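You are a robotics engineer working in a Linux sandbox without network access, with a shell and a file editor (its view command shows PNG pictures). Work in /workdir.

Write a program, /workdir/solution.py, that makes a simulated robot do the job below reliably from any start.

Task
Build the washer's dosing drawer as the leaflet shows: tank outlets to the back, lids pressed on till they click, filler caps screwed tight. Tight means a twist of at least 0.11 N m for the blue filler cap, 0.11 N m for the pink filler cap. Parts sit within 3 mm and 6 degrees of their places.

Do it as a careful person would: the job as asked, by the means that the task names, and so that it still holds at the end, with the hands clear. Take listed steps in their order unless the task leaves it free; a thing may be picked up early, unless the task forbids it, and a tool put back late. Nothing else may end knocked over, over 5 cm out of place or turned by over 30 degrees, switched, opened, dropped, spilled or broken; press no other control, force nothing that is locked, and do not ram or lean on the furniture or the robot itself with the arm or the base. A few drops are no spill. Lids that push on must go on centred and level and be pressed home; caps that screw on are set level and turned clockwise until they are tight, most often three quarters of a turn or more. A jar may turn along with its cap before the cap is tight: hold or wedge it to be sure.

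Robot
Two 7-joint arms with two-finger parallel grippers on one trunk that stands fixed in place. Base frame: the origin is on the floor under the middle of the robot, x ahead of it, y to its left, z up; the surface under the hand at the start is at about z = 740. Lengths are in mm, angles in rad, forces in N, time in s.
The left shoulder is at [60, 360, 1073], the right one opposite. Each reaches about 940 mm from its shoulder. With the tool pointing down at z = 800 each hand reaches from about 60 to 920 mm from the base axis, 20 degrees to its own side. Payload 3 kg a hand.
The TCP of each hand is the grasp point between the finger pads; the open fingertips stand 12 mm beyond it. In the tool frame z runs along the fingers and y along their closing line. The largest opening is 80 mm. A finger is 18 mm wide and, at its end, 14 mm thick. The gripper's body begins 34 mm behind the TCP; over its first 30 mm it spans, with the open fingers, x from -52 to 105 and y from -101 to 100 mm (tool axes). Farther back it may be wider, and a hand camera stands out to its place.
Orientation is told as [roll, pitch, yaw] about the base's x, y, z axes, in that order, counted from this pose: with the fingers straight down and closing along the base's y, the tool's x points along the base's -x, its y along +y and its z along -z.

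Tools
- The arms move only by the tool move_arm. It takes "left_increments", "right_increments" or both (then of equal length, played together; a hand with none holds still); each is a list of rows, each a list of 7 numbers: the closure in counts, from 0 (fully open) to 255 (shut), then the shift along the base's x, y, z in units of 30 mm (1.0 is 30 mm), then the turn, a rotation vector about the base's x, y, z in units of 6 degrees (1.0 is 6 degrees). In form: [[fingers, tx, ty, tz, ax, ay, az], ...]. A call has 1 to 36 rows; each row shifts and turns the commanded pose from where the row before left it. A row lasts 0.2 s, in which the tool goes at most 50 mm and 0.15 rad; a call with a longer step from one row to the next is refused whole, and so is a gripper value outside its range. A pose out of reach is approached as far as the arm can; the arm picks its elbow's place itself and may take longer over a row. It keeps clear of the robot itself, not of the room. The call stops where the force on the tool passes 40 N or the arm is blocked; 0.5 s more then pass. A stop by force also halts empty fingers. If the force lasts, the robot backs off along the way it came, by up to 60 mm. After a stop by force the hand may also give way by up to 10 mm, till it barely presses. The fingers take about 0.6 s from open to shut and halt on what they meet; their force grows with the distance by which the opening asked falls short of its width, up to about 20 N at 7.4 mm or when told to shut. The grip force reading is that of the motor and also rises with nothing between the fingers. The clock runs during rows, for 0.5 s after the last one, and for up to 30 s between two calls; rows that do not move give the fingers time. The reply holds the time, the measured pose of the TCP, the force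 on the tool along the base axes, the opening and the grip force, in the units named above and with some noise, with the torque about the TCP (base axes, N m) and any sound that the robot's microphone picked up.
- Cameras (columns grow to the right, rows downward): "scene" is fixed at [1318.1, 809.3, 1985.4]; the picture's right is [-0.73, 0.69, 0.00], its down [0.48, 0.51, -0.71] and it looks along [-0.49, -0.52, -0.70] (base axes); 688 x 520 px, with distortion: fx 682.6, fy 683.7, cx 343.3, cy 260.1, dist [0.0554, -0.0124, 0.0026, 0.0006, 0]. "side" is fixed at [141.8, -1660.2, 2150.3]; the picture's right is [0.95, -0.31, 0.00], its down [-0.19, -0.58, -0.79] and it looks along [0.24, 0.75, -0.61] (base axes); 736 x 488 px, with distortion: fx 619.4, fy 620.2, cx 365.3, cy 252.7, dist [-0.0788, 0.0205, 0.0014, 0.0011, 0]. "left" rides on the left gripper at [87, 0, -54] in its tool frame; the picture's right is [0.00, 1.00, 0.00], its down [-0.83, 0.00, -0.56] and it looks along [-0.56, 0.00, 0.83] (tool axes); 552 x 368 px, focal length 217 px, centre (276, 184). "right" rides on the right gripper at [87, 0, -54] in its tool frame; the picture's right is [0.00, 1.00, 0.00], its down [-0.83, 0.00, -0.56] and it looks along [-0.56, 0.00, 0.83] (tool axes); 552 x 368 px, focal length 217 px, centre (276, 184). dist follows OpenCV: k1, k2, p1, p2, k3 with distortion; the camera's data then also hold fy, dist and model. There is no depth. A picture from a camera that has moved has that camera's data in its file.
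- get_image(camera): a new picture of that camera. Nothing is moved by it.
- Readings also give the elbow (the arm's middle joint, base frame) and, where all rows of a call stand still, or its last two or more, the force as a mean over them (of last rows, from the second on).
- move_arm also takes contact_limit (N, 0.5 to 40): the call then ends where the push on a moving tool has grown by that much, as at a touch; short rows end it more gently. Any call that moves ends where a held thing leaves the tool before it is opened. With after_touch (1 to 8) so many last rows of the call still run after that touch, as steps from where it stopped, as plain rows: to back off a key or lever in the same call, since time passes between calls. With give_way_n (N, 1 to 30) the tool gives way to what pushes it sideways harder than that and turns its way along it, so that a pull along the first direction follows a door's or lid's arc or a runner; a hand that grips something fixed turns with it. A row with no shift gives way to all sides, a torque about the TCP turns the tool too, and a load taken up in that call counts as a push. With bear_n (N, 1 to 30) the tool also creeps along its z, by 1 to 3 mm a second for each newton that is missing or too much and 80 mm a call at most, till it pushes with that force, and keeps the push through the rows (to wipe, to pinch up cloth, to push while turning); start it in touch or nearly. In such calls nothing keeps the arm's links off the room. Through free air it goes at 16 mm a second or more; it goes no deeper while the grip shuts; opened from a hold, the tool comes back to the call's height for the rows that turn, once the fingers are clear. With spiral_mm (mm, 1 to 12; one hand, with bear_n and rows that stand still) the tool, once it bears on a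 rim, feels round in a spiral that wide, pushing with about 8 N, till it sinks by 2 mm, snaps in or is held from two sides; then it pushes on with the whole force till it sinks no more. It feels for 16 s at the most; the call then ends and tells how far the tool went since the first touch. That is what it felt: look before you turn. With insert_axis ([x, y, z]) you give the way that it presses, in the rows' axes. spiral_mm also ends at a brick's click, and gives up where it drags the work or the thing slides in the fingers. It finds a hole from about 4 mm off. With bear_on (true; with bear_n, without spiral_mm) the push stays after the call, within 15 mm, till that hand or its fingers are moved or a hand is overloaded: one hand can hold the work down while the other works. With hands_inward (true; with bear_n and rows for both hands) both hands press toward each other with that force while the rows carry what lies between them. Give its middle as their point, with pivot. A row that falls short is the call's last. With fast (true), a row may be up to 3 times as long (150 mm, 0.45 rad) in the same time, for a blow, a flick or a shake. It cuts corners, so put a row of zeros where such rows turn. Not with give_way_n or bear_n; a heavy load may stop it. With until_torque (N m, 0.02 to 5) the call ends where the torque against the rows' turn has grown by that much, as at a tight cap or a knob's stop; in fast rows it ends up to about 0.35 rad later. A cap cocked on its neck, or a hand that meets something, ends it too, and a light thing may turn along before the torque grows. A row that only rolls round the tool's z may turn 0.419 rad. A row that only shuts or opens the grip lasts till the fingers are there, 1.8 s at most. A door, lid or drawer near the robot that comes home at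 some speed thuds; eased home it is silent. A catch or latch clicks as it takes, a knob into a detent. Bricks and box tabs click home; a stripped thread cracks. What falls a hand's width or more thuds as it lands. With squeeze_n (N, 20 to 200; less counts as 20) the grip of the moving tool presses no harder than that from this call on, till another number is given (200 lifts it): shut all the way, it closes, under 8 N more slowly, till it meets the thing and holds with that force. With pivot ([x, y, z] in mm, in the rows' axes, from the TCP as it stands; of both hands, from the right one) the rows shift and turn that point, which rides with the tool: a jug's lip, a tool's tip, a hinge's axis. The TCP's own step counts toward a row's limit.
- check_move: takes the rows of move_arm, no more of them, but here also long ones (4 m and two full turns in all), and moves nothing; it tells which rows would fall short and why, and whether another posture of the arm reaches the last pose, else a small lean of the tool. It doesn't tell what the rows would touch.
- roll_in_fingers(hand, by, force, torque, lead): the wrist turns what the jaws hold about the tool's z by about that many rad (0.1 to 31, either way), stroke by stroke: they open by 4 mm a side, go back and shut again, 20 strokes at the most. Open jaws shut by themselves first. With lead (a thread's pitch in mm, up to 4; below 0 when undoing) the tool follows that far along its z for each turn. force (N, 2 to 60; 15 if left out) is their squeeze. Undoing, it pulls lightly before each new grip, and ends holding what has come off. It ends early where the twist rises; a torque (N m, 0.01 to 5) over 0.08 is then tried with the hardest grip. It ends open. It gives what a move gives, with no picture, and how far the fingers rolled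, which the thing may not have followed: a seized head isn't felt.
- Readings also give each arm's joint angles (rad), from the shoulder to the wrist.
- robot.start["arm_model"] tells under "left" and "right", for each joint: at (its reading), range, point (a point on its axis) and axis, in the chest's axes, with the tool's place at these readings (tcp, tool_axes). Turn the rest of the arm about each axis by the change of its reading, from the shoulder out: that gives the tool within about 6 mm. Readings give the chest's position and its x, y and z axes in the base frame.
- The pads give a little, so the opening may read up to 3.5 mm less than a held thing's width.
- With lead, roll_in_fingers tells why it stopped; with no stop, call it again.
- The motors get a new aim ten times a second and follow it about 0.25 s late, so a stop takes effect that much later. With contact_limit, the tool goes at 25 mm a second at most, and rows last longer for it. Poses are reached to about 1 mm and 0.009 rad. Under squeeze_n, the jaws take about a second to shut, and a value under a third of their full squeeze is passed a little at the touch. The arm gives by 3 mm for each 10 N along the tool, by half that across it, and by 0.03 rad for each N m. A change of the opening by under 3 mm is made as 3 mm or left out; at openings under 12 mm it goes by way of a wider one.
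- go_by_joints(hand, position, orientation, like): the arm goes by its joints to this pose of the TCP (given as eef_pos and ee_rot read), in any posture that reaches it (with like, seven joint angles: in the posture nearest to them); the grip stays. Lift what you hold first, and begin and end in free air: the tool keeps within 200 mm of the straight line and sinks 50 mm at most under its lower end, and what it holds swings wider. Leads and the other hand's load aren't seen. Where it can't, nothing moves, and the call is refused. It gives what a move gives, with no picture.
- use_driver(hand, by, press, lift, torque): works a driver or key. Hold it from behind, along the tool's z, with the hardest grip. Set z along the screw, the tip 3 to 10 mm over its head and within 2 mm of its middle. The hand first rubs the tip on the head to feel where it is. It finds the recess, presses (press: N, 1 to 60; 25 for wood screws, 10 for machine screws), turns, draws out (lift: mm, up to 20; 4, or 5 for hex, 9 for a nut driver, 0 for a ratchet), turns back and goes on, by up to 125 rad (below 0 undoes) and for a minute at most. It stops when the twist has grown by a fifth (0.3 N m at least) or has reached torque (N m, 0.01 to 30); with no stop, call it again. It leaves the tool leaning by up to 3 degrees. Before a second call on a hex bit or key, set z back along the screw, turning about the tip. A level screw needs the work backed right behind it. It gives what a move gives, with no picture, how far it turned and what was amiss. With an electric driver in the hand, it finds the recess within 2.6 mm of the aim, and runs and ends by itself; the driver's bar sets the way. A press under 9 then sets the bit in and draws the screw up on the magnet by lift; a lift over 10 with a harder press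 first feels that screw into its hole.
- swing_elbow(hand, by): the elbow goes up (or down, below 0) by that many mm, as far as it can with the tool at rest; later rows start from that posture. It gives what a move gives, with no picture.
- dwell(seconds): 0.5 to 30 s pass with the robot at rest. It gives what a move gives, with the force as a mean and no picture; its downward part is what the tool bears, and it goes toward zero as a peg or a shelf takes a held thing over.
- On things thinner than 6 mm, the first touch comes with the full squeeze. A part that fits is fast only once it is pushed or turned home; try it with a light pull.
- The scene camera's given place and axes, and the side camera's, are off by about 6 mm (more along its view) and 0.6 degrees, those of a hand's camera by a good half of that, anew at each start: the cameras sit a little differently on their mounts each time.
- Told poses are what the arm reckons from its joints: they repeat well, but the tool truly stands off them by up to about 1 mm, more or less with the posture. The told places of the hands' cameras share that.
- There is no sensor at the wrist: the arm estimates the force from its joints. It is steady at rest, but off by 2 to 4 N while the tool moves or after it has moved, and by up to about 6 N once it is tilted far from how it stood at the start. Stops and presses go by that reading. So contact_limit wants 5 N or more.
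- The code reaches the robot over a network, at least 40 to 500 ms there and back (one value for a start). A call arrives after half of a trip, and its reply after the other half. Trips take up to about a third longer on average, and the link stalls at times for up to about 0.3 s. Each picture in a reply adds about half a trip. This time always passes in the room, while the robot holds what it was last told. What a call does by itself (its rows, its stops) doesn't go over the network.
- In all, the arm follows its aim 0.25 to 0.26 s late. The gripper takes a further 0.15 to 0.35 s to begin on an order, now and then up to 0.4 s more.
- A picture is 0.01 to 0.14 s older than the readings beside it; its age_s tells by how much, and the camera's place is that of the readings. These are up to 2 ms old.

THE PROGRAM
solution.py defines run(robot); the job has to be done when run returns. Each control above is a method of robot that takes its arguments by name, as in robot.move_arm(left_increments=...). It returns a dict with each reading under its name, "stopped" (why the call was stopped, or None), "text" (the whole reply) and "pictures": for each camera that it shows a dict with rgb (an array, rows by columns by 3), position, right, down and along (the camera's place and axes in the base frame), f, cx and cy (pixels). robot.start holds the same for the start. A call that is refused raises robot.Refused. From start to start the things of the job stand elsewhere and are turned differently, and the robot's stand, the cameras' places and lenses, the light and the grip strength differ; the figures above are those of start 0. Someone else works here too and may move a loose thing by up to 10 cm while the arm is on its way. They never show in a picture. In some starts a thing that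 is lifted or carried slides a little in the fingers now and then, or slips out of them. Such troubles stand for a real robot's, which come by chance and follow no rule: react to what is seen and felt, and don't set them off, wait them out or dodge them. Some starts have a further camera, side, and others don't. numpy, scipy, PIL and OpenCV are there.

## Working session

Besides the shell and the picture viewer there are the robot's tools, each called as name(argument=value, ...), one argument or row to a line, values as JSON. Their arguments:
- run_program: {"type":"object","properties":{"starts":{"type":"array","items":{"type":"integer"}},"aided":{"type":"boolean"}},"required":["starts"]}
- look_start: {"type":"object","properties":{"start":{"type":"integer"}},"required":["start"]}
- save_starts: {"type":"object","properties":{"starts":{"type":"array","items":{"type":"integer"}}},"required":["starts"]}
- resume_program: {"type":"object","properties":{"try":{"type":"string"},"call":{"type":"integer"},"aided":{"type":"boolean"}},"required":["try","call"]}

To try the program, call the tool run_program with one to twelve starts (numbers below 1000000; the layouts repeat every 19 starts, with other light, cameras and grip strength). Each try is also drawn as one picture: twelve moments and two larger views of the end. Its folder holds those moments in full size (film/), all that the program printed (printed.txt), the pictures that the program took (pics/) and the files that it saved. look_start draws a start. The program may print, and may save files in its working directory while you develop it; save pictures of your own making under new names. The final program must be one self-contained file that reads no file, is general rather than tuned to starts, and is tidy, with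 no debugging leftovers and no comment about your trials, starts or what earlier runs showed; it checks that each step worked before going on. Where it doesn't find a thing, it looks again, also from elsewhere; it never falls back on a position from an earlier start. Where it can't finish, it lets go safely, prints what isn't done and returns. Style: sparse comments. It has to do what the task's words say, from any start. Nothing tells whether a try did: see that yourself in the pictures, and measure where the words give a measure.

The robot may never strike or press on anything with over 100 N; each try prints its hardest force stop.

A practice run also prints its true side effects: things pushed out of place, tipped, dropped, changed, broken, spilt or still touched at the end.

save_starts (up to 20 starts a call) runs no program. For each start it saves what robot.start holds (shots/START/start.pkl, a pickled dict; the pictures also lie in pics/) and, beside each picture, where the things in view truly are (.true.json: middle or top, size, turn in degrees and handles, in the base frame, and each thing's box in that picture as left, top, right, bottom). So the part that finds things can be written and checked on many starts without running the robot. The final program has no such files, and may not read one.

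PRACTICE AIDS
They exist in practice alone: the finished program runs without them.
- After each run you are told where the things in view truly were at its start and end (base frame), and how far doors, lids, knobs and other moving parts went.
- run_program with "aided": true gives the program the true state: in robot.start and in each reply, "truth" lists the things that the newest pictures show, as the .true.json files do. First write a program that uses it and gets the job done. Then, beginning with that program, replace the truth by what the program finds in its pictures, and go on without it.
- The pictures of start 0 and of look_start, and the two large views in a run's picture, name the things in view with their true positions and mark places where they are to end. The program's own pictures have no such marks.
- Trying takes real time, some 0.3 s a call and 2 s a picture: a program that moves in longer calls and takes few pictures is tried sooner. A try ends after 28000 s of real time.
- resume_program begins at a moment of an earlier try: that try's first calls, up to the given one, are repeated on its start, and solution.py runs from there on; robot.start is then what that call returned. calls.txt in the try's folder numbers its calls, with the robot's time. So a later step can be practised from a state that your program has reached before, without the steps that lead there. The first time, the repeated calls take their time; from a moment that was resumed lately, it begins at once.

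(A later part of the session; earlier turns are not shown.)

```bash
cd /workdir; ls; wc -l w/src/*.py solution.py; cat w/src/a_model.py w/src/b_vision.py
```

```text
pics
runs
shots
solution.py
start0
w
   240 w/src/a_model.py
   301 w/src/b_vision.py
   136 w/src/c_hand.py
   194 w/src/d_parts.py
   546 w/src/e_job.py
  1511 solution.py
  2928 total
"""Builds the washer's dosing drawer with two arms, guided by the hand cameras.

Lengths are in mm and angles in degrees. A pose is a 4 x 4 matrix. A part's frame has its origin
in the middle of its underside, x across and y to the back. A hand's frame has its origin at the
TCP, y along the closing line and z up the fingers.
"""
import contextlib
import functools
import itertools
from collections import Counter, namedtuple

import cv2
import numpy as np
from numpy.linalg import inv, norm
from scipy.spatial.transform import Rotation

TABLE = 740.0
TRAY = TABLE + 4


class Trouble(Exception):
    """A step went wrong and may be tried again."""


def frame(x=0.0, y=0.0, z=0.0, yaw=0.0, pitch=0.0, roll=0.0):
    pose = np.eye(4)
    pose[:3, :3] = Rotation.from_euler('xyz', [roll, pitch, yaw], degrees=True).as_matrix()
    pose[:3, 3] = x, y, z
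    return pose


def twist(step):
    pose = frame(*step[:3])
    pose[:3, :3] = Rotation.from_rotvec(step[3:], degrees=True).as_matrix()
    return pose


def untwist(pose):
    return np.r_[pose[:3, 3], Rotation.from_matrix(pose[:3, :3]).as_rotvec(degrees=True)]


def carry(pose, points):
    return points @ pose[:3, :3].T + pose[:3, 3]


def heading(pose):
    return np.degrees(np.arctan2(pose[1, 0] - pose[0, 1], pose[0, 0] + pose[1, 1]))


def tilt(pose):
    return np.degrees(np.arccos(np.clip(pose[2, 2], -1, 1)))


def raised(pose, by):
    return frame(z=by) @ pose


def at_height(pose, z):
    return raised(pose, z - pose[2, 3])


def close(pose, other, distance, angle):
    step = untwist(inv(pose) @ other)
    return norm(step[:3]) < distance and norm(step[3:]) < angle


def wrap(angle, middle=0.0):
    return (angle - middle + 180) % 360 - 180 + middle


def ramp(value, low, high):
    return np.clip((value - low) / (high - low), 0, 1)


def spread(low, high, gap):
    count = max(1, round((high - low) / gap))
    return low + (high - low) * (np.arange(count) + 0.5) / count


# ---------------------------------------------------------------- shapes

PALE, DARK, BLUE, PINK, YELLOW, TEAL, ANY = range(7)


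class Shape:
    """Boxes (x0, x1, y0, y1, z0, z1, colour) and upright drums (x, y, r, bore, z0, z1, colour)."""

    def __init__(self, boxes=(), drums=(), turns=1):
        self.boxes = np.array(boxes, float).reshape(-1, 7)
        self.drums = np.array(drums, float).reshape(-1, 7)
        self.spans = np.sort(self.boxes[:, :6].reshape(-1, 3, 2))
        self.turns = turns
        self.points = self.skin = None

    def sampled(self):
        if self.points is None:
            self.points, self.tangents = self._edges()
            self.skin, self.normals, self.colours = self._skin()
            self.radius = norm(self.skin[:, :2], axis=1).max()
            self.height = self.points[:, 2].max()
        return self

    def _edges(self):
        points, tangents = [np.zeros((0, 3))], [np.zeros((0, 3))]
        for span, a in itertools.product(self.spans, range(3)):
            along, u, v = np.roll(np.eye(3), -a, axis=0)
            for i, j in itertools.product(span[(a + 1) % 3], span[(a + 2) % 3]):
                line = np.outer(spread(*span[a], 2.5), along) + i * u + j * v
                filled = sum(self.distance(line + 0.1 * (p * u + q * v)) <= 0
                             for p in (-1, 1) for q in (-1, 1))
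                points.append(line[filled % 2 == 1])
                tangents.append(np.tile(along, (len(points[-1]), 1)))
        for x, y, r, bore, z0, z1, _ in self.drums:
            for size, z in itertools.product({r, bore} - {0}, (z0, z1)):
                a = spread(0, 2 * np.pi, 1.7 / size)
                points.append(np.c_[x + size * np.cos(a), y + size * np.sin(a), z + 0 * a])
                tangents.append(np.c_[-np.sin(a), np.cos(a), 0 * a])
        return np.vstack(points), np.vstack(tangents)

    def _skin(self):
        patches = []
        for span, colour in zip(self.spans, self.boxes[:, 6]):
            for a, side in itertools.product(range(3), (0, 1)):
                axes = [[span[b, side]] if b == a else spread(*span[b], 6) for b in range(3)]
                grid = np.array(list(itertools.product(*axes)))
                patches.append((grid, np.eye(3)[a] * (2 * side - 1), colour))
        for x, y, r, bore, z0, z1, colour in self.drums:
            a = spread(0, 2 * np.pi, min(0.5, 4 / r))
            out = np.c_[np.cos(a), np.sin(a), 0 * a]
            patches += [((x, y, z) + r * out, out, colour) for z in spread(z0, z1, 5)]
            for size in spread(bore, r, 4):
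                patches += [((x, y, z0) + size * out, (0, 0, -1), colour),
                            ((x, y, z1) + size * out, (0, 0, 1), colour)]
        rows = np.vstack([np.c_[p, np.broadcast_to(n, p.shape), np.full(len(p), c)] for p, n, c in patches])
        rows = rows[self.distance(rows[:, :3] + 0.1 * rows[:, 3:6]) > 0]
        return rows[:, :3], rows[:, 3:6], rows[:, 6].astype(int)

    def distance(self, points):
        """How far each point lies outside the shape; below zero inside."""
        gaps = [np.full(len(points), np.inf)]
        outs = [np.maximum(span[:, 0] - points, points - span[:, 1]) for span in self.spans]
        for x, y, r, bore, z0, z1, _ in self.drums:
            out = norm(points[:, :2] - (x, y), axis=1)
            outs.append(np.c_[np.maximum(out - r, bore - out if bore else -r),
                              np.maximum(z0 - points[:, 2], points[:, 2] - z1)])
        gaps += [norm(out.clip(0), axis=1) + out.max(1).clip(None, 0) for out in outs]
        return np.min(gaps, axis=0)

    def bottom(self, pose):
        return carry(pose, self.sampled().points)[:, 2].min()

    def top(self, pose):
        return carry(pose, self.sampled().points)[:, 2].max()

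    def outline(self, eye):
        """Edge points and their tangents, with the flanks of the drums as seen from the eye."""
        points, tangents = [self.sampled().points], [self.tangents]
        for x, y, r, _, z0, z1, _ in self.drums:
            way = eye[:2] - (x, y)
            half = np.arccos(r / max(r, norm(way)))
            z = spread(z0, z1, 2)
            for a in np.arctan2(way[1], way[0]) + np.array([-half, half]):
                points.append(np.c_[x + r * np.cos(a) + 0 * z, y + r * np.sin(a) + 0 * z, z])
                tangents.append(np.tile([0, 0, 1.0], (len(z), 1)))
        return np.vstack(points), np.vstack(tangents)

    def hides(self, points, eye, grow=-0.15):
        ray = eye - points
        ray[np.abs(ray) < 1e-9] = 1e-9
        hit = np.zeros(len(points), bool)
        for span in self.spans:
            a, b = (span[:, 0] - grow - points) / ray, (span[:, 1] + grow - points) / ray
            hit |= np.minimum(a, b).max(1).clip(0) < np.maximum(a, b).min(1).clip(None, 1)
        for x, y, r, bore, z0, z1, _ in self.drums:
            a, b = (z0 - grow - points[:, 2]) / ray[:, 2], (z1 + grow - points[:, 2]) / ray[:, 2]
            first, last = np.minimum(a, b).clip(0), np.maximum(a, b).clip(None, 1)
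            start, way = points[:, :2] - (x, y), ray[:, :2]
            nearest = np.clip(-(start * way).sum(1) / (way * way).sum(1), first, last)
            out = [norm(start + way * t[:, None], axis=1) for t in (nearest, first, last)]
            hit |= (first < last) & (out[0] < r + grow) & (np.maximum(out[1], out[2]) > bore - grow - (bore == 0))
        return hit


def pair(*boxes):
    return [b for box in boxes for b in (box, (-box[0], -box[1], *box[2:]))]


def joined(members):
    boxes = [b + np.r_[np.repeat(at, 2), 0] for shape, at in members for b in shape.boxes]
    drums = [d + (at[0], at[1], 0, 0, at[2], at[2], 0) for shape, at in members for d in shape.drums]
    return Shape(boxes, drums)


def gap_between(shape, pose, other, other_pose):
    reach = [np.hypot(s.sampled().radius, s.height) for s in (shape, other)]
    if norm(pose[:3, 3] - other_pose[:3, 3]) > sum(reach) + 20:
        return 20.0
    there = inv(other_pose) @ pose
    return min(other.distance(carry(there, shape.points)).min(), shape.distance(carry(inv(there), other.points)).min())


def tank_shape(colour):
    return Shape([(-27, 27, -65, 65, 0, 4, colour), (-24.4, 24.4, -65, -62.4, 4, 60, colour),
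                  (-24.4, 24.4, 62.4, 65, 4, 60, colour), *pair((24.4, 27, -65, 65, 4, 60, colour)),
                  (-5.5, 5.5, 65, 80, 6, 16, ANY)],
                 [(0, -32, 3, 0, 4, 50.8, ANY), (0, 36, 12, 8.4, 4, 22.8, ANY)])


def lid_shape(colour):
    return Shape([(-27, 27, -65, 65, 3.6, 13.6, colour)], [(0, 0, 11.8, 9, 13.6, 22.4, ANY)], turns=2)


def cap_shape(colour):
    return Shape(drums=[(0, 0, 16, 12.4, 0, 12.6, colour), (0, 0, 14.8, 0, 10, 13.8, colour)], turns=0)


@functools.lru_cache(64)
def finger_shape(opening):
    y = opening / 2
    return Shape([(-x, x, s * y, s * (y + thick), z0, z1, ANY) for s in (-1, 1)
                  for x, thick, z0, z1 in ((9, 14, -12, 6), (10, 19, 6, 14), (11, 26, 14, 34))])


TUB = Shape([(-92, 92, -69, 69, 0, 5, PALE), (-88.6, 88.6, -69, -65.6, 5, 36, PALE),
             (-53, 53, 65.6, 69, 5, 36, PALE),
             *pair((88.6, 92, -69, 69, 5, 36, PALE), (30, 33.2, -65.6, 65.6, 5, 36, PALE),
                   (69, 88.6, 65.6, 69, 5, 36, PALE), (24, 30, -26.4, -22.5, 5, 34, PALE),
                   (24, 30, -15.5, -11.5, 5, 34, PALE), (45, 48.4, -77, -69, 0, 34, PALE),
                   (63.4, 67, -77, -69, 0, 34, PALE), (45, 67, -80.6, -77, 0, 34, PALE)),
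             (-83, -38.7, -57.7, 57.7, 5, 5.4, BLUE), (38.7, 83, -57.7, 57.7, 5, 5.4, PINK)],
            [(0, 42, 8, 4, 5, 21, PALE)])
FLAP = Shape([(-29.5, 29.5, -3, 3, 0, 48, TEAL)], turns=2)
FLOAT = Shape(drums=[(0, 0, 13, 3.7, 1.6, 14.3, YELLOW), (0, 0, 11.4, 5.4, 0, 15.9, YELLOW)], turns=0)
TUBE = Shape(drums=[(0, 0, 8, 0, 1.6, 46.4, DARK), (0, 0, 6.4, 0, 0, 48, DARK)], turns=0)
FRONT = Shape([(-97.7, 97.7, -7, 7, 0, 68, PALE), (-45, 45, -17.7, -7, 0, 12.6, PALE),
               *pair((49.2, 63.2, 7, 18.2, 35, 40, PALE), (49.2, 63.2, 12, 18.2, 11, 35, PALE))])
RIM = Shape([*pair((124.5, 129.5, -134.5, 134.5, 0, 11.5, ANY)), (-124.5, 124.5, 129.5, 134.5, 0, 11.5, ANY),
             (-124.5, 124.5, -134.5, -129.5, 0, 11.5, ANY)], turns=2)
HOLDER = Shape(pair((13, 23, 3.5, 8, 0, 12, ANY), (13, 23, -8, -3.5, 0, 12, ANY)))
PALM = Shape([(-105, 52, -101, 101, 34, 110, ANY)])
# ---------------------------------------------------------------- seeing

ON_TABLE = np.array([1, 1, 0.02, 0.02, 0.02, 1])
HUES = {BLUE: (148, 0.10, 0.22), PINK: (32, 0.02, 0.10), YELLOW: (-54, 0.15, 0.35), TEAL: (177, 0.12, 0.3)}


def sample(picture, pixels, how=cv2.INTER_LINEAR):
    return cv2.remap(picture, pixels.astype(np.float32), None, how)


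class View:
    """A hand camera's picture, with the place it was taken from."""

    def __init__(self, picture, hand):
        axes = np.column_stack([picture['right'], picture['down'], picture['along']])
        self.told = frame(*picture['position'])
        self.told[:3, :3] = Rotation.from_matrix(axes).as_matrix()
        self.hand, self.tool = hand, hand.pose
        self.fingers = finger_shape(round(hand.opening, 1))
        self.focus, self.centre = picture['f'], np.array([picture['cx'], picture['cy']]) - 0.5
        self.rgb = np.asarray(picture['rgb'])
        self.limit = np.array([self.rgb.shape[1] - 4, self.rgb.shape[0] * 0.92])
        levels = self.rgb.astype(np.float32)
        self.slopes = [cv2.Sobel(levels, -1, 1, 0) / 8, cv2.Sobel(levels, -1, 0, 1) / 8]
        self.faint = 1.2 + 0.02 * cv2.blur(levels.mean(2), (7, 7)) + 1.5 * np.median(norm(self.slopes[0], axis=2))
        self.colours = self._colours(cv2.GaussianBlur(levels, (0, 0), 0.8))
        self.free = np.ones(self.rgb.shape[:2], np.float32)
        for span in self.fingers.spans:
            corners = np.array(list(itertools.product(*(span + (-1.5, 1.5)))))
            hull = cv2.convexHull(self.pixels(carry(inv(self.pose) @ self.tool, corners)).astype(np.int32))
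            cv2.fillConvexPoly(self.free, hull, 0)
        self.free[int(self.limit[1]):] = 0

    @property
    def pose(self):
        return self.told @ self.hand.mount

    @staticmethod
    def _colours(levels):
        """How well each pixel goes with each colour, once the colour cast is taken out."""
        red, green, blue = np.log(levels + 12).transpose(2, 0, 1)
        chroma = (red - (green + blue) / 2) + 0.866j * (blue - green)
        plain = chroma[(levels.min(2) > 70) & (levels.min(2) < 235) & (np.abs(chroma) < 0.22)]
        cast = np.median(plain.real) + 1j * np.median(plain.imag)
        for reach in (0.1, 0.06, 0.04):
            cast = np.append(plain[np.abs(plain - cast) < reach], cast).mean()
        chroma = chroma - cast
        burnt = ramp(levels.max(2), 243, 252) * ramp(levels.min(2), 185, 215)
        strength, bright = np.abs(chroma), levels.mean(2)
        maps = {PALE: ramp(strength, 0.16, 0.08), ANY: np.ones_like(bright)}
        around = cv2.medianBlur(bright.astype(np.uint8), 71) + 8.0
        maps[DARK] = ramp(bright / around, 0.95, 0.65) * ramp(strength, 0.25, 0.15)
        for colour, (hue, low, high) in HUES.items():
            off = np.abs(wrap(np.angle(chroma, deg=True) - hue))
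            match = ramp(strength, low, high) * (ramp(off, 60, 30) if colour == PINK else ramp(off, 26, 13))
            maps[colour] = np.maximum(match, burnt * (0.55 if colour == PINK else 0.3))
        return [maps[colour].astype(np.float32) for colour in range(ANY + 1)]

    def pixels(self, points):
        return points[..., :2] / points[..., 2:].clip(1) * self.focus + self.centre

    def visible(self, points, shape, pose, others):
        """Indices of those points of the shape that show in the picture."""
        uv = self.pixels(carry(inv(self.pose) @ pose, points))
        shown = np.flatnonzero(((uv > 3) & (uv < self.limit)).all(1))
        blocks = [(shape, pose, -0.15), (self.fingers, self.tool, 1.2)] + [(*other, 0.8) for other in others]
        for block, at, grow in blocks:
            eye = (inv(at) @ self.pose)[:3, 3]
            shown = shown[~block.hides(carry(inv(at) @ pose, points[shown]), eye, grow)]
        return shown

    def edges(self, shape, pose, others=()):
        """The edge points that show, their pixels and the edges' normals in the picture."""
        seen = inv(self.pose) @ pose
        points, tangents = shape.outline(inv(seen)[:3, 3])
        shown = self.visible(points, shape, pose, others)
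        points, tangents = points[shown], tangents[shown]
        uv = self.pixels(carry(seen, points))
        way = self.pixels(carry(seen, points + 0.1 * tangents)) - uv
        length = norm(way, axis=1)
        keep = length * carry(seen, points)[:, 2] > 0.03 * self.focus
        return points[keep], uv[keep], way[keep, ::-1] * (-1, 1) / length[keep, None]

    def profiles(self, uv, normals, offsets):
        """Steepness of the picture across each edge point, at the given offsets in pixels."""
        at = uv[:, None] + offsets[:, None] * normals[:, None]
        across, down = (sample(slope, at, cv2.INTER_CUBIC) for slope in self.slopes)
        nx, ny = normals.T[:, :, None, None]
        return (norm(across * nx + down * ny, axis=2) - 0.6 * norm(down * nx - across * ny, axis=2)).clip(0)

    def colour_match(self, shape, pose, others):
        """For each colour of the shape, how well its visible skin goes with it."""
        seen = inv(self.pose) @ pose
        facing = ((inv(seen)[:3, 3] - shape.sampled().skin) * shape.normals).sum(1) > 25
        shown = np.flatnonzero(facing & (shape.colours != ANY))
        shown = shown[self.visible(shape.skin[shown], shape, pose, others)]
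        u, v = self.pixels(carry(seen, shape.skin[shown])).round().astype(int).T
        colours = shape.colours[shown]
        return {c: self.colours[c][v, u][colours == c] for c in set(colours)}

    def plan(self, xs, ys, z):
        """Pixels of a level grid at height z."""
        grid = np.dstack([*np.meshgrid(xs, ys), np.full((len(ys), len(xs)), z)])
        return self.pixels(carry(inv(self.pose), grid))


class Edges:
    """A shape's edges in one view, with what the picture shows across each of them."""

    def __init__(self, view, shape, pose, others, reach):
        self.view = view
        points, uv, normals = view.edges(shape, pose, others)
        self.count = len(points)
        if not self.count:
            return
        seen = inv(view.pose) @ pose
        at = carry(seen, points)
        pull = view.focus / at[:, 2:] * np.c_[normals, -(normals * at[:, :2]).sum(1) / at[:, 2]]
        own = pull @ seen[:3, :3]
        self.by_part = np.c_[own, np.radians(np.cross(points, own))]
        self.by_camera = -np.c_[pull, np.radians(np.cross(at, pull))]
        offsets = np.arange(-reach - 0.5, reach + 0.6, 0.5)
        steep = view.profiles(uv, normals, offsets)
        before, here, after = steep[:, :-2], steep[:, 1:-1], steep[:, 2:]
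        self.reach = reach
        self.offsets = offsets[1:-1] + 0.25 * (after - before) / np.maximum(2 * here - before - after, 1e-6)
        faint = sample(view.faint, uv[:, None])
        self.peaks = np.where((here >= before) & (here > after), here ** 2 / (here ** 2 + faint ** 2), 0)

    def support(self, steps, blur):
        """For each step of the part, how much of its edges would lie on edges of the picture."""
        spread_out = self.peaks.copy()
        for shift in range(1, int(4 * blur) + 1):
            faded = self.peaks * np.exp(-0.125 * (shift / blur) ** 2)
            spread_out[:, shift:] = np.maximum(spread_out[:, shift:], faded[:, :-shift])
            spread_out[:, :-shift] = np.maximum(spread_out[:, :-shift], faded[:, shift:])
        columns = (2 * (steps @ self.by_part.T + self.reach)).round().astype(int)
        return spread_out[np.arange(self.count), columns.clip(0, spread_out.shape[1] - 1)].sum(1)

    def matches(self, expected, blur):
        """The offset of the nearest picture edge for each point, and how far to trust it."""
        trust = self.peaks / (1 + ((self.offsets - expected[:, None]) / blur) ** 2) ** 2
        best = np.arange(self.count), trust.argmax(1)
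        return self.offsets[best], trust[best]


def edges_in(views, shape, pose, others, reach):
    found = [Edges(view, shape, pose, others, reach) for view in views]
    return [edges for edges in found if edges.count >= 8]


def slack_along(axes, slack):
    """Shifts and turns along the axes of a frame, restated for a part with these axes in it."""
    return np.sqrt(np.reshape(slack, (2, 3)) ** 2 @ axes[:3, :3] ** 2).ravel()


def fit(shape, guess, views, slack, others=()):
    """The pose near the guess at which the shape's edges meet those of the pictures.

    slack holds the likely error of the guess along and about the shape's own axes.
    """
    pose, slack = guess, np.array(slack, float)
    if not shape.turns:
        slack[5] = 0.01
    dice = np.random.default_rng(0)
    sets = edges_in(views, shape, pose, others, 16)
    if not sets:
        return guess
    total = sum(edges.count for edges in sets)
    best = np.zeros((1, 6))
    for width, blur in ((1.0, 1.5), (0.35, 1.0), (0.12, 0.7)):
        steps = np.vstack([best, best[dice.integers(len(best), size=1200)]
                           + width * slack * dice.standard_normal((1200, 6))])
        score = sum(edges.support(steps, blur) for edges in sets) / total
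        best = steps[np.argsort(0.002 * ((steps / slack) ** 2).sum(1) - score)[:12]]
    pose = pose @ twist(best[0])
    for blur in (1.5, 0.9):
        sets, step = edges_in(views, shape, pose, others, 4), np.zeros(6)
        for _ in range(5):
            weight = np.diag(2 / slack ** 2)
            pull = -weight @ untwist(inv(guess) @ pose)
            for edges in sets:
                offsets, trust = edges.matches(edges.by_part @ step, blur)
                weight = weight + edges.by_part.T * trust @ edges.by_part
                pull = pull + edges.by_part.T @ (trust * offsets)
            step = np.linalg.solve(weight, pull)
        pose = pose @ twist(step)
    return pose


def edge_match(shape, pose, views, others):
    sets = edges_in(views, shape, pose, others, 3)
    total = sum(edges.count for edges in sets)
    if total < 0.1 * len(shape.sampled().points) + 10:
        return 0.0
    return sum(edges.support(np.zeros((1, 6)), 0.6)[0] for edges in sets) / total


def likeness(shape, pose, views, others):
    """From 0 to 1, how well the pictures bear out the shape at this pose."""
    lines = edge_match(shape, pose, views, others)
    shown = [view.colour_match(shape, pose, others) for view in views]
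    hues = [np.concatenate([s[c] for s in shown if c in s]) for c in set().union(*shown)]
    if sum(map(len, hues)) < 6:
        return 0.0
    return lines * np.average([ramp(hue.mean(), -0.2, 0.7) for hue in hues], weights=[len(hue) ** 0.5 for hue in hues])


def stencil(shape, rest):
    """What shows of a resting shape from above: rows of x, y, height, map, weight and edge angle."""
    eye = carry(inv(rest), np.array([[0, 0, 1e5]]))[0]
    points, tangents = shape.outline(eye)
    tangents = tangents @ rest[:3, :3].T
    keep = np.abs(tangents[:, 2]) < 0.3
    for aside in ((-1, -1, 0), (1, 1, 0), (1, -1, 0), (-1, 1, 0)):
        keep &= ~shape.hides(points, eye + 2e4 * np.array(aside) @ rest[:3, :3])
    lines = carry(rest, points[keep])
    rows = [np.c_[lines, np.full((len(lines), 2), (-1, 1 / len(lines))),
                  np.arctan2(tangents[keep, 1], tangents[keep, 0])]]
    keep = (shape.normals @ rest[2, :3] > 0.6) & (shape.colours != ANY) & ~shape.hides(shape.skin, eye)
    colours = set(shape.colours[keep])
    for colour in colours:
        patch = carry(rest, shape.skin[keep & (shape.colours == colour)])
        rows.append(np.c_[patch, np.full((len(patch), 3), (colour, 0.4 / len(patch) / len(colours), 0))])
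    for i, block in enumerate(rows):
        rows[i] = block[np.random.default_rng(0).permutation(len(block))[:40 if i else 130]]
        rows[i][:, 4] *= len(block) / len(rows[i])
    rows = np.vstack(rows)
    rows[:, 2] = 4 * np.round((rows[:, 2] - rows[:, 2].max()) / 4) + rows[:, 2].max()
    return rows


def scan(shape, rest, views, area, count=4):
    """Likely (score, pose) of a shape that rests like this somewhere in the area (x0, x1, y0, y1)."""
    rows = stencil(shape, rest)
    size = norm(rows[:, :2], axis=1).max()
    cell = 2 if size < 50 else 3
    rim = int(size / cell) + 2
    xs, ys = (np.arange(low - rim * cell, high + rim * cell, cell) for low, high in (area[:2], area[2:]))
    fine = [np.arange(len(a) * cell) + a[0] - (cell - 1) / 2 for a in (xs, ys)]
    maps = {}
    for z in set(rows[:, 2]):
        kinds = set(rows[rows[:, 2] == z, 3].astype(int))
        sums, cover = dict.fromkeys(kinds, 0), 0
        for view in views:
            uv = view.plan(xs, ys, z)
            free = sample(view.free, uv)
            cover = cover + free
            for kind in kinds:
                layer = sample(view.colours[kind], uv) if kind >= 0 else grain(view, view.plan(*fine, z), cell)
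                sums[kind] = sums[kind] + free * layer
        maps.update({(z, kind): sums[kind] / np.maximum(cover, min(len(views), 1.6)) for kind in kinds})
    high, wide = len(ys) - 2 * rim, len(xs) - 2 * rim
    best, yaws = np.full((high, wide), -1, np.float32), np.zeros((high, wide))
    turns = shape.turns if abs(rest[2, 2]) > 0.999 else 1
    for yaw in np.arange(0, 360 / turns, min(8, 90 * cell / size)) if turns else [0]:
        score = np.zeros((high, wide), np.float32)
        cells = (rows[:, :2] @ frame(yaw=yaw)[:2, :2].T / cell).round().astype(int) + rim
        for (i, j), (_, _, z, kind, weight, angle) in zip(cells, rows):
            layer = maps[z, kind][j:j + high, i:i + wide]
            if kind < 0:
                layer = (layer * np.complex64(-np.exp(-2j * (angle + np.radians(yaw))))).real
            score += np.float32(weight) * layer
        yaws[score > best] = yaw
        best = np.maximum(best, score)
    poses = []
    for _ in range(count):
        j, i = np.unravel_index(best.argmax(), best.shape)
        poses.append((best[j, i], frame(xs[i + rim], ys[j + rim], 0, yaws[j, i]) @ rest))
        cv2.circle(best, (int(i), int(j)), 6, -1, -1)
    return poses


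def grain(view, uv, cell):
    """Edges on a level grid as complex numbers, whose angle is twice that of the edge's normal."""
    plan = sample(view.rgb, uv).astype(np.float32)
    across, along = cv2.Sobel(plan, -1, 1, 0) / 8, cv2.Sobel(plan, -1, 0, 1) / 8
    xx, yy, xy = ((a * b) @ np.ones(3, np.float32) for a, b in ((across, across), (along, along), (across, along)))
    field = np.dstack([xx - yy, 2 * xy]) / (xx + yy + 2 * sample(view.faint, uv) ** 2 + 1)[..., None]
    field = cv2.resize(cv2.blur(field, (2 * cell - 3, 2 * cell - 3)), None, fx=1 / cell, fy=1 / cell,
                       interpolation=cv2.INTER_AREA)
    return field[..., 0] + 1j * field[..., 1]


def calibrate(hand, views, shape, pose, slack):
    """Finds how the camera really sits on the hand, from a thing seen from several sides."""
    loose = [slack, slack, slack, 0.1 * slack, 0.1 * slack, 0.4 * slack]
    weight = np.diag([0.05] * 3 + [5] * 3 + [0.01, 0.01, 2500, 25, 25, 0.01])
    pull = -weight[:, :6] @ untwist(hand.mount)
    for view in views:
        seen = fit(shape, pose, [view], loose)
        if likeness(shape, seen, [view], []) < 0.45:
            continue
        edges = Edges(view, shape, seen, [], 3)
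        offsets, trust = edges.matches(np.zeros(edges.count), 0.9)
        rows = np.c_[edges.by_camera, edges.by_part]
        weight += rows.T * trust @ rows
        pull += rows.T @ (trust * (offsets - edges.by_part @ untwist(inv(seen) @ pose)))
    steps = np.linalg.solve(weight, pull)
    hand.mount = hand.mount @ twist(steps[:6])
    return pose @ twist(steps[6:])
```

```bash
cd /workdir; cat w/src/c_hand.py w/src/d_parts.py
```

```text
# ---------------------------------------------------------------- moving

CAMERA = np.array([-87.0, 0.0, 54.0])
SIGHT = np.array([0.33, 0.0, -0.944])


def backed(pose, by):
    """The hand's pose drawn back as nearly upward as its jaws allow."""
    up = np.array([0, 0, 1.0]) - pose[2, 1] * pose[:3, 1]
    return frame(*(by * up / norm(up))) @ pose


def hand_shapes(pose, opening):
    return [(finger_shape(round(opening)), pose), (PALM, pose)]


def room(pose, opening, things):
    """Least gap between a hand at this pose and the things."""
    return min([gap_between(*piece, *thing) for thing in things for piece in hand_shapes(pose, opening)] + [20])


class Hand:
    def __init__(self, robot, side):
        self.robot, self.side = robot, side
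        self.sign = 1 if side == 'left' else -1
        start = robot.start
        self.shoulder = start['chest position'] + np.dot(start['arm_model'][side]['point'][0], start['chest axes'])
        self.mount = np.eye(4)
        self.closure = 0.0
        self.load = self.hold = self.seen_hold = self.width = None
        self.heard = ''
        self.note(start)
        self.goal = self.pose

    def note(self, reply):
        roll, pitch, yaw = np.degrees(reply[self.side + '_ee_rot'])
        self.pose = frame(*reply[self.side + '_eef_pos'], yaw, pitch, roll)
        self.opening = reply[self.side + '_opening']
        self.stopped = reply['stopped']
        self.heard += ''.join(line for line in reply['text'].splitlines() if line.startswith('heard'))
        if self.load:
            part = self.load
            part.pose = self.pose @ inv(self.hold)
            if 'left the' in (self.stopped or '') or self.opening < 0.4 * self.width:
                self.load, self.goal = None, self.pose
                raise Trouble(f'the {part.name} slipped out of the fingers')

    def free_yaw(self, pose):
        """The yaw at which the last joint is in the middle of its range."""
        way = pose[:3, 3] - self.shoulder
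        return np.degrees(np.arctan2(way[1], way[0])) - 45 * self.sign

    def yaw(self, pose):
        return wrap(heading(pose), self.free_yaw(pose))

    def stretch(self, pose):
        """Distance from shoulder to wrist; the arm is straight at 719."""
        way = carry(pose, np.array([0, 0, 207])) - self.shoulder
        along = way @ pose[:3, 2]
        return np.hypot(along, norm(way - along * pose[:3, 2]) - 88)

    def reaches(self, pose):
        return 300 < self.stretch(pose) < 706 and abs(self.yaw(pose) - self.free_yaw(pose)) < 150

    def play(self, rows, **options):
        """Runs rows of (shift, turn); tells whether they ran to their end."""
        for first in range(0, len(rows), 36):
            batch = rows[first:first + 36]
            scaled = [[self.closure, *(row[:3] / 30), *(row[3:] / 6)] for row in batch]
            self.note(self.robot.move_arm(**{self.side + '_increments': np.array(scaled).tolist()}, **options))
            if self.stopped:
                self.goal = self.pose
                return False
            for row in batch:
                place = self.goal[:3, 3] + row[:3]
                self.goal = twist(row) @ self.goal
                self.goal[:3, 3] = place
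        return True

    def move(self, *path, stride=40, **options):
        """Goes straight from pose to pose, turning the way that the wrist allows."""
        poses = [self.goal]
        for target in path:
            ends = [np.r_[p[:3, 3], untwist(frame(yaw=-self.yaw(p)) @ p)[3:], self.yaw(p)] for p in (poses[-1], target)]
            way = ends[1] - ends[0]
            count = int(np.ceil(max(norm(way[:3]) / stride, (norm(way[3:6]) + abs(way[6])) / 8) - 0.002))
            for share in np.arange(1, count + 1) / max(count, 1):
                now = ends[0] + share * way
                poses.append(frame(*now[:3], now[6]) @ twist(np.r_[0, 0, 0, now[3:6]]))
        rows = [np.r_[b[:3, 3] - a[:3, 3], untwist(b @ inv(a))[3:]] for a, b in zip(poses, poses[1:])]
        return self.play(rows, **options)

    def go(self, *path, stride=40, within=2.5):
        """Moves through free air and makes sure of arriving."""
        for _ in range(3):
            if not self.move(*path, stride=stride):
                raise Trouble(f'the {self.side} hand was stopped: {self.stopped}')
            miss = untwist(inv(path[-1]) @ self.pose)
            if norm(miss[:3]) < within and norm(miss[3:]) < 1.2:
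                self.goal = self.goal @ twist(0.7 * miss)
                return
            self.goal, path = self.pose, path[-1:]
        raise Trouble(f'the {self.side} hand does not get there')

    def feel(self, target, force=8, stride=4):
        """Moves gently till it touches; tells whether the way was free."""
        return self.move(target, stride=stride, contact_limit=force)

    def wait(self, rows):
        self.play([np.zeros(6)] * rows)

    def jaws(self, opening):
        self.closure = float(np.clip(255 * (1 - opening / 80), 0, 255))
        self.wait(1)

    def roll(self, **options):
        reply = self.robot.roll_in_fingers(hand=self.side, **options)
        self.note(reply)
        self.goal = self.pose
        return abs(reply['fingers rolled'])

    def look(self):
        reply = self.robot.get_image(camera=self.side)
        self.note(reply)
        return View(reply['pictures'][self.side], self)

    def aimed(self, point, distance, yaw):
        """A pose in reach from which the camera has the point in the middle of its free view."""
        for pitch in range(0, -45, -5):
            way = point - self.shoulder
            bearing = np.degrees(np.arctan2(way[1], way[0]))
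            pose = frame(yaw=bearing, pitch=pitch) @ frame(yaw=yaw - bearing)
            pose[:3, 3] = point - carry(pose, CAMERA + distance * SIGHT)
            if self.stretch(pose) < 695:
                break
        return pose
# ---------------------------------------------------------------- the parts and where they are

WORKSPACE = (400, 1040, -640, 640)
ANY_WAY = range(0, 360, 15)
FLAT_RESTS = [(0, 0), (90, 0), (0, 90), (-90, 0), (0, -90), (180, 0)]
LEANING_RESTS = [rest for angle in (22, 45, 68, -22, -45, -68) for rest in ((angle, 0), (0, angle))]


class Part:
    """A part of the drawer.

    seat: its place on the parent; entry: how far over the seat it begins to engage; sign: the
    side whose tray holds it; grips, spare_grips: (hand pose on the part, width between the pads),
    the spare ones for a part that has fallen over; sure: the edge match that shows it seated.
    """

    def __init__(self, name, shape, grips, parent=None, seat=(0, 0, 0), entry=0.0, sign=0,
                 spare_grips=(), reversible=False, sure=0.45):
        self.name, self.shape, self.grips, self.spare_grips = name, shape.sampled(), grips, spare_grips
        self.parent, self.entry, self.sign, self.sure = parent, entry, sign, sure
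        self.seat = frame(*seat)
        self.in_tub = parent.in_tub @ self.seat if parent else np.eye(4)
        self.flips = [np.eye(4)] + [frame(z=self.shape.height, roll=180)] * reversible
        self.pose = None
        self.seated = parent is None
        self.done = self.fast = self.misfit = False
        self.turned = 0.0
        self.blocked = []

    def most_like(self, pose, other):
        """Of the poses that look the same as this one, the one that is turned most like the other."""
        pose = max((pose @ flip for flip in self.flips), key=lambda twin: twin[:3, 2] @ other[:3, 2])
        step = (0.01, 360, 180)[self.shape.turns]
        return pose @ frame(yaw=step * round(heading(inv(pose) @ other) / step))

    def rests(self, angles):
        """Those of the (pitch, roll) that differ for this part, as poses on a floor at height 0."""
        poses = [frame(pitch=pitch, roll=roll) for pitch, roll in angles
                 if (self.shape.turns == 1 or min(pitch, roll) >= 0) and (self.shape.turns or not roll)
                 and (pitch < 180 or len(self.flips) == 1)]
        return [raised(pose, -self.shape.bottom(pose)) for pose in poses]


def from_above(width, places, yaws=(90, -90)):
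    return [(frame(*place, yaw), width) for place in places for yaw in yaws]


def from_below(width, places, yaws=(90, -90)):
    return [(frame(*place, yaw, 180), width) for place in places for yaw in yaws]


def from_aside(width, places, yaws, spins=(0,)):
    return [(frame(yaw=yaw) @ frame(*place, 0, -90) @ frame(yaw=spin), width)
            for place in places for yaw in yaws for spin in spins]


def around(pose, reach):
    x, y = pose[:2, 3]
    return x - reach, x + reach, y - reach, y + reach


class Bench:
    """The parts in the leaflet's order, and what is known of their places."""

    def __init__(self):
        self.tub = Part('tub', TUB, from_above(3, [(x, y, 34) for x in (-31.6, 31.6) for y in (10, 45, -48)])
                        + from_above(3, [(x, y, 34) for x in (-90.3, 90.3) for y in (0, 45, -45)])
                        + from_above(3, [(0, -67.3, 34), (0, 67.3, 36)], (0, 180)))
        self.flap = Part('gel flap', FLAP, from_above(59, [(0, 0, 47)]), self.tub, (0, -19, 4), 31, -1,
                         from_aside(59, [(-9.8, 0, 13)], (90, -90)), True)
        self.tanks, self.floats, self.tubes, self.lids, self.caps = [], [], [], [], []
        for name, colour, sign in (('blue', BLUE, 1), ('pink', PINK, -1)):
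            tank = Part(f'{name} tank', tank_shape(colour), from_above(54, [(0, y, 51) for y in (3, 15, -10, 30, -25)]),
                        self.tub, (-61 * sign, 0, 4), 33, sign,
                        from_aside(60, [(-20, y, 30) for y in (-30, 30)], (0, 180), (90, -90)))
            lid = Part(f'{name} lid', lid_shape(colour), from_above(54, [(0, y, 17.5) for y in (0, 12, -12, 26, -26)]),
                       tank, (0, 0, 56.4), 4, sign, from_below(54, [(0, y, 1) for y in (-28, 28)]), sure=0.55)
            self.tanks.append(tank)
            self.lids.append(lid)
            self.floats.append(Part(f'float of the {name} tank', FLOAT, from_above(26, [(0, 0, 19), (0, 0, 23)], ANY_WAY),
                                    tank, (0, -32, 4), 48, sign, from_aside(26, [(-6, 0, -2)], ANY_WAY), True))
            self.tubes.append(Part(f'filter tube of the {name} tank', TUBE, from_above(16, [(0, 0, 50)], ANY_WAY),
                                   tank, (0, 36, 4), 20, sign, from_aside(16, [(-5.2, 0, 12), (-9, 0, 12)], ANY_WAY),
                                   True, 0.34))
            self.caps.append(Part(f'{name} filler cap', cap_shape(colour), from_above(32, [(0, 0, 16)], ANY_WAY),
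                                  lid, (0, 0, 13.6), 10, sign,
                                  from_aside(32, [(-6, 0, -3)], ANY_WAY) + from_below(32, [(0, 0, -2)], ANY_WAY)))
        self.front = Part('drawer front', FRONT, from_above(14, [(0, 0, 64)], (0, 180)), self.tub, (0, -88.2, 0), 24, 1,
                          from_aside(68, [(-8, y, 34) for y in (-30, 30)], (90, -90), (90, -90)), sure=0.55)
        self.order = [self.flap, *self.tanks, self.floats[0], self.tubes[0], self.floats[1], self.tubes[1],
                      *self.lids, *self.caps, self.front]
        self.parts = [self.tub] + self.order
        self.trays, self.fixtures, self.wholes = {}, {}, {}

    def things(self, *but):
        """Shapes and poses of all things whose place is known."""
        for part in self.order:
            if part.seated:
                part.pose = self.tub.pose @ part.in_tub
        return ([(part.shape, part.pose) for part in self.parts if part.pose is not None and part not in but]
                + [(RIM, tray) for tray in self.trays.values()] + list(self.fixtures.items()))

    def members(self, part):
        return [p for p in self.parts if p.seated] if part is self.tub else [part]

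    def whole(self, part):
        """The part's shape; for the tub, with all that has been put into it."""
        members = tuple(self.members(part))
        if len(members) == 1:
            return part.shape
        if members not in self.wholes:
            self.wholes[members] = joined([(p.shape, p.in_tub[:3, 3]) for p in members]).sampled()
        return self.wholes[members]

    def floor(self, pose):
        on_tray = any((np.abs((inv(tray) @ pose)[:2, 3]) < 130).all() for tray in self.trays.values())
        return TRAY if on_tray else TABLE

    def seat(self, part):
        return self.tub.pose @ part.in_tub

    def least_merit(self, part):
        return 0.33 if len(self.members(part)) > 1 else 0.42

    def find(self, part, views, area, slack=2.5):
        """Looks for the part, resting as it did before, and notes its pose; tells whether it shows."""
        shape, others = self.whole(part), self.things(*self.members(part))
        before = frame(z=TABLE if part is self.tub else TRAY) if part.pose is None else part.pose
        guesses = [pose for _, pose in scan(shape, frame(*-before[:2, 3]) @ before, views, area, 6 if shape.radius < 40 else 3)]
        if shape.turns == 1 and tilt(before) < 10:
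            guesses += [guess @ frame(yaw=180) for guess in guesses]
        best, score = None, self.least_merit(part)
        for guess in guesses + [before] * (part.pose is not None):
            if guess is not before and any(gap_between(shape, guess, *other) < -3 for other in others if other[0] is not RIM):
                continue
            pose = fit(shape, guess, views, slack_along(before, slack * ON_TABLE), others)
            merit = likeness(shape, pose, views, others) + 0.06 * (guess is before)
            if merit > score:
                best, score = pose, merit
        if best is not None:
            part.pose = part.most_like(best, before)
        return best is not None

    def find_tray(self, tank, views):
        others = self.things()
        guesses = [pose @ frame(yaw=yaw) for _, pose in scan(RIM, frame(z=TABLE), views, around(tank.pose, 110), 3)
                   for yaw in (0, 90)]
        poses = [fit(RIM, guess, views, 2.5 * ON_TABLE, others) for guess in guesses]
        self.trays[tank.sign] = max(poses, key=lambda pose: edge_match(RIM, pose, views, others))

    def settle(self, part, guess, views):
        """(Merit, pose) of the part near the guess, free to lie in any way."""
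        shape, others = self.whole(part), self.things(*self.members(part))
        pose = guess
        for slack in ((3, 3, 3, 6, 6, 4), (2, 2, 2, 3, 3, 2)):
            pose = part.most_like(fit(shape, pose, views, slack, others), np.eye(4))
        if not shape.turns:
            pose = pose @ frame(yaw=np.degrees(np.arctan2(pose[2, 1], pose[2, 0])))
        merit = likeness(shape, pose, views, others)
        if tilt(pose) < 6 and abs(pose[2, 3] - self.floor(pose)) < 3:
            flat = fit(shape, frame(*pose[:2, 3], self.floor(pose), heading(pose)), views, ON_TABLE, others)
            merit, pose = max((merit, pose), (likeness(shape, flat, views, others) + 0.04, flat), key=lambda m: m[0])
        sunk = min([shape.bottom(pose) - self.floor(pose)] + [gap_between(shape, pose, *other) for other in others])
        return merit - 0.05 * max(0, -sunk - 2), pose

    def trace(self, part, views, area):
        """(Merit, pose) of the likeliest way in which the part may have come to lie in the area."""
        shape, others = self.whole(part), self.things(*self.members(part))
        levels = np.arange(TABLE + 2, max(other.top(pose) for other, pose in others) + 4, 9)
        rests = part.rests(FLAT_RESTS + LEANING_RESTS)
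        if part is self.tub:
            levels, rests = levels[:1], rests[:1]
        found = [(0, None)]
        for rest in rests:
            guesses = [guess for level in levels for guess in scan(shape, raised(rest, level), views, area, 3)]
            poses = (pose for _, pose in sorted(guesses, key=lambda guess: -guess[0]))
            free = (pose for pose in poses if all(gap_between(shape, pose, *other) > -5 for other in others))
            for pose in itertools.islice(free, 3):
                found.append(self.settle(part, pose, views))
                if shape.turns == 1 or tilt(rest) > 10 and len(part.flips) == 1:
                    middle = frame(*carry(pose, np.array([0, 0, shape.height / 2])))
                    found.append(self.settle(part, middle @ frame(yaw=180) @ inv(middle) @ pose, views))
            if max(merit for merit, _ in found) > 0.64:
                break
        return max(found, key=lambda result: result[0])

    def sits(self, part, views):
        """Whether the pictures show the part in its place; a lid that has not clicked has to be exact."""
        distance, angle = (1.4, 1.2) if part.misfit else (2.5, 4)
        seat, others = self.seat(part), self.things(part)
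        pose = fit(part.shape, seat, views, (1.5, 1.5, 2, 1, 1, 1), others)
        step = untwist(inv(seat) @ pose) * (1, 1, 0.7, 1, 1, 1)
        return (norm(step[:3]) < distance and norm(step[3:]) < angle and likeness(part.shape, pose, views, others) > 0.18
                and edge_match(part.shape, pose, views, others) > part.sure)
```

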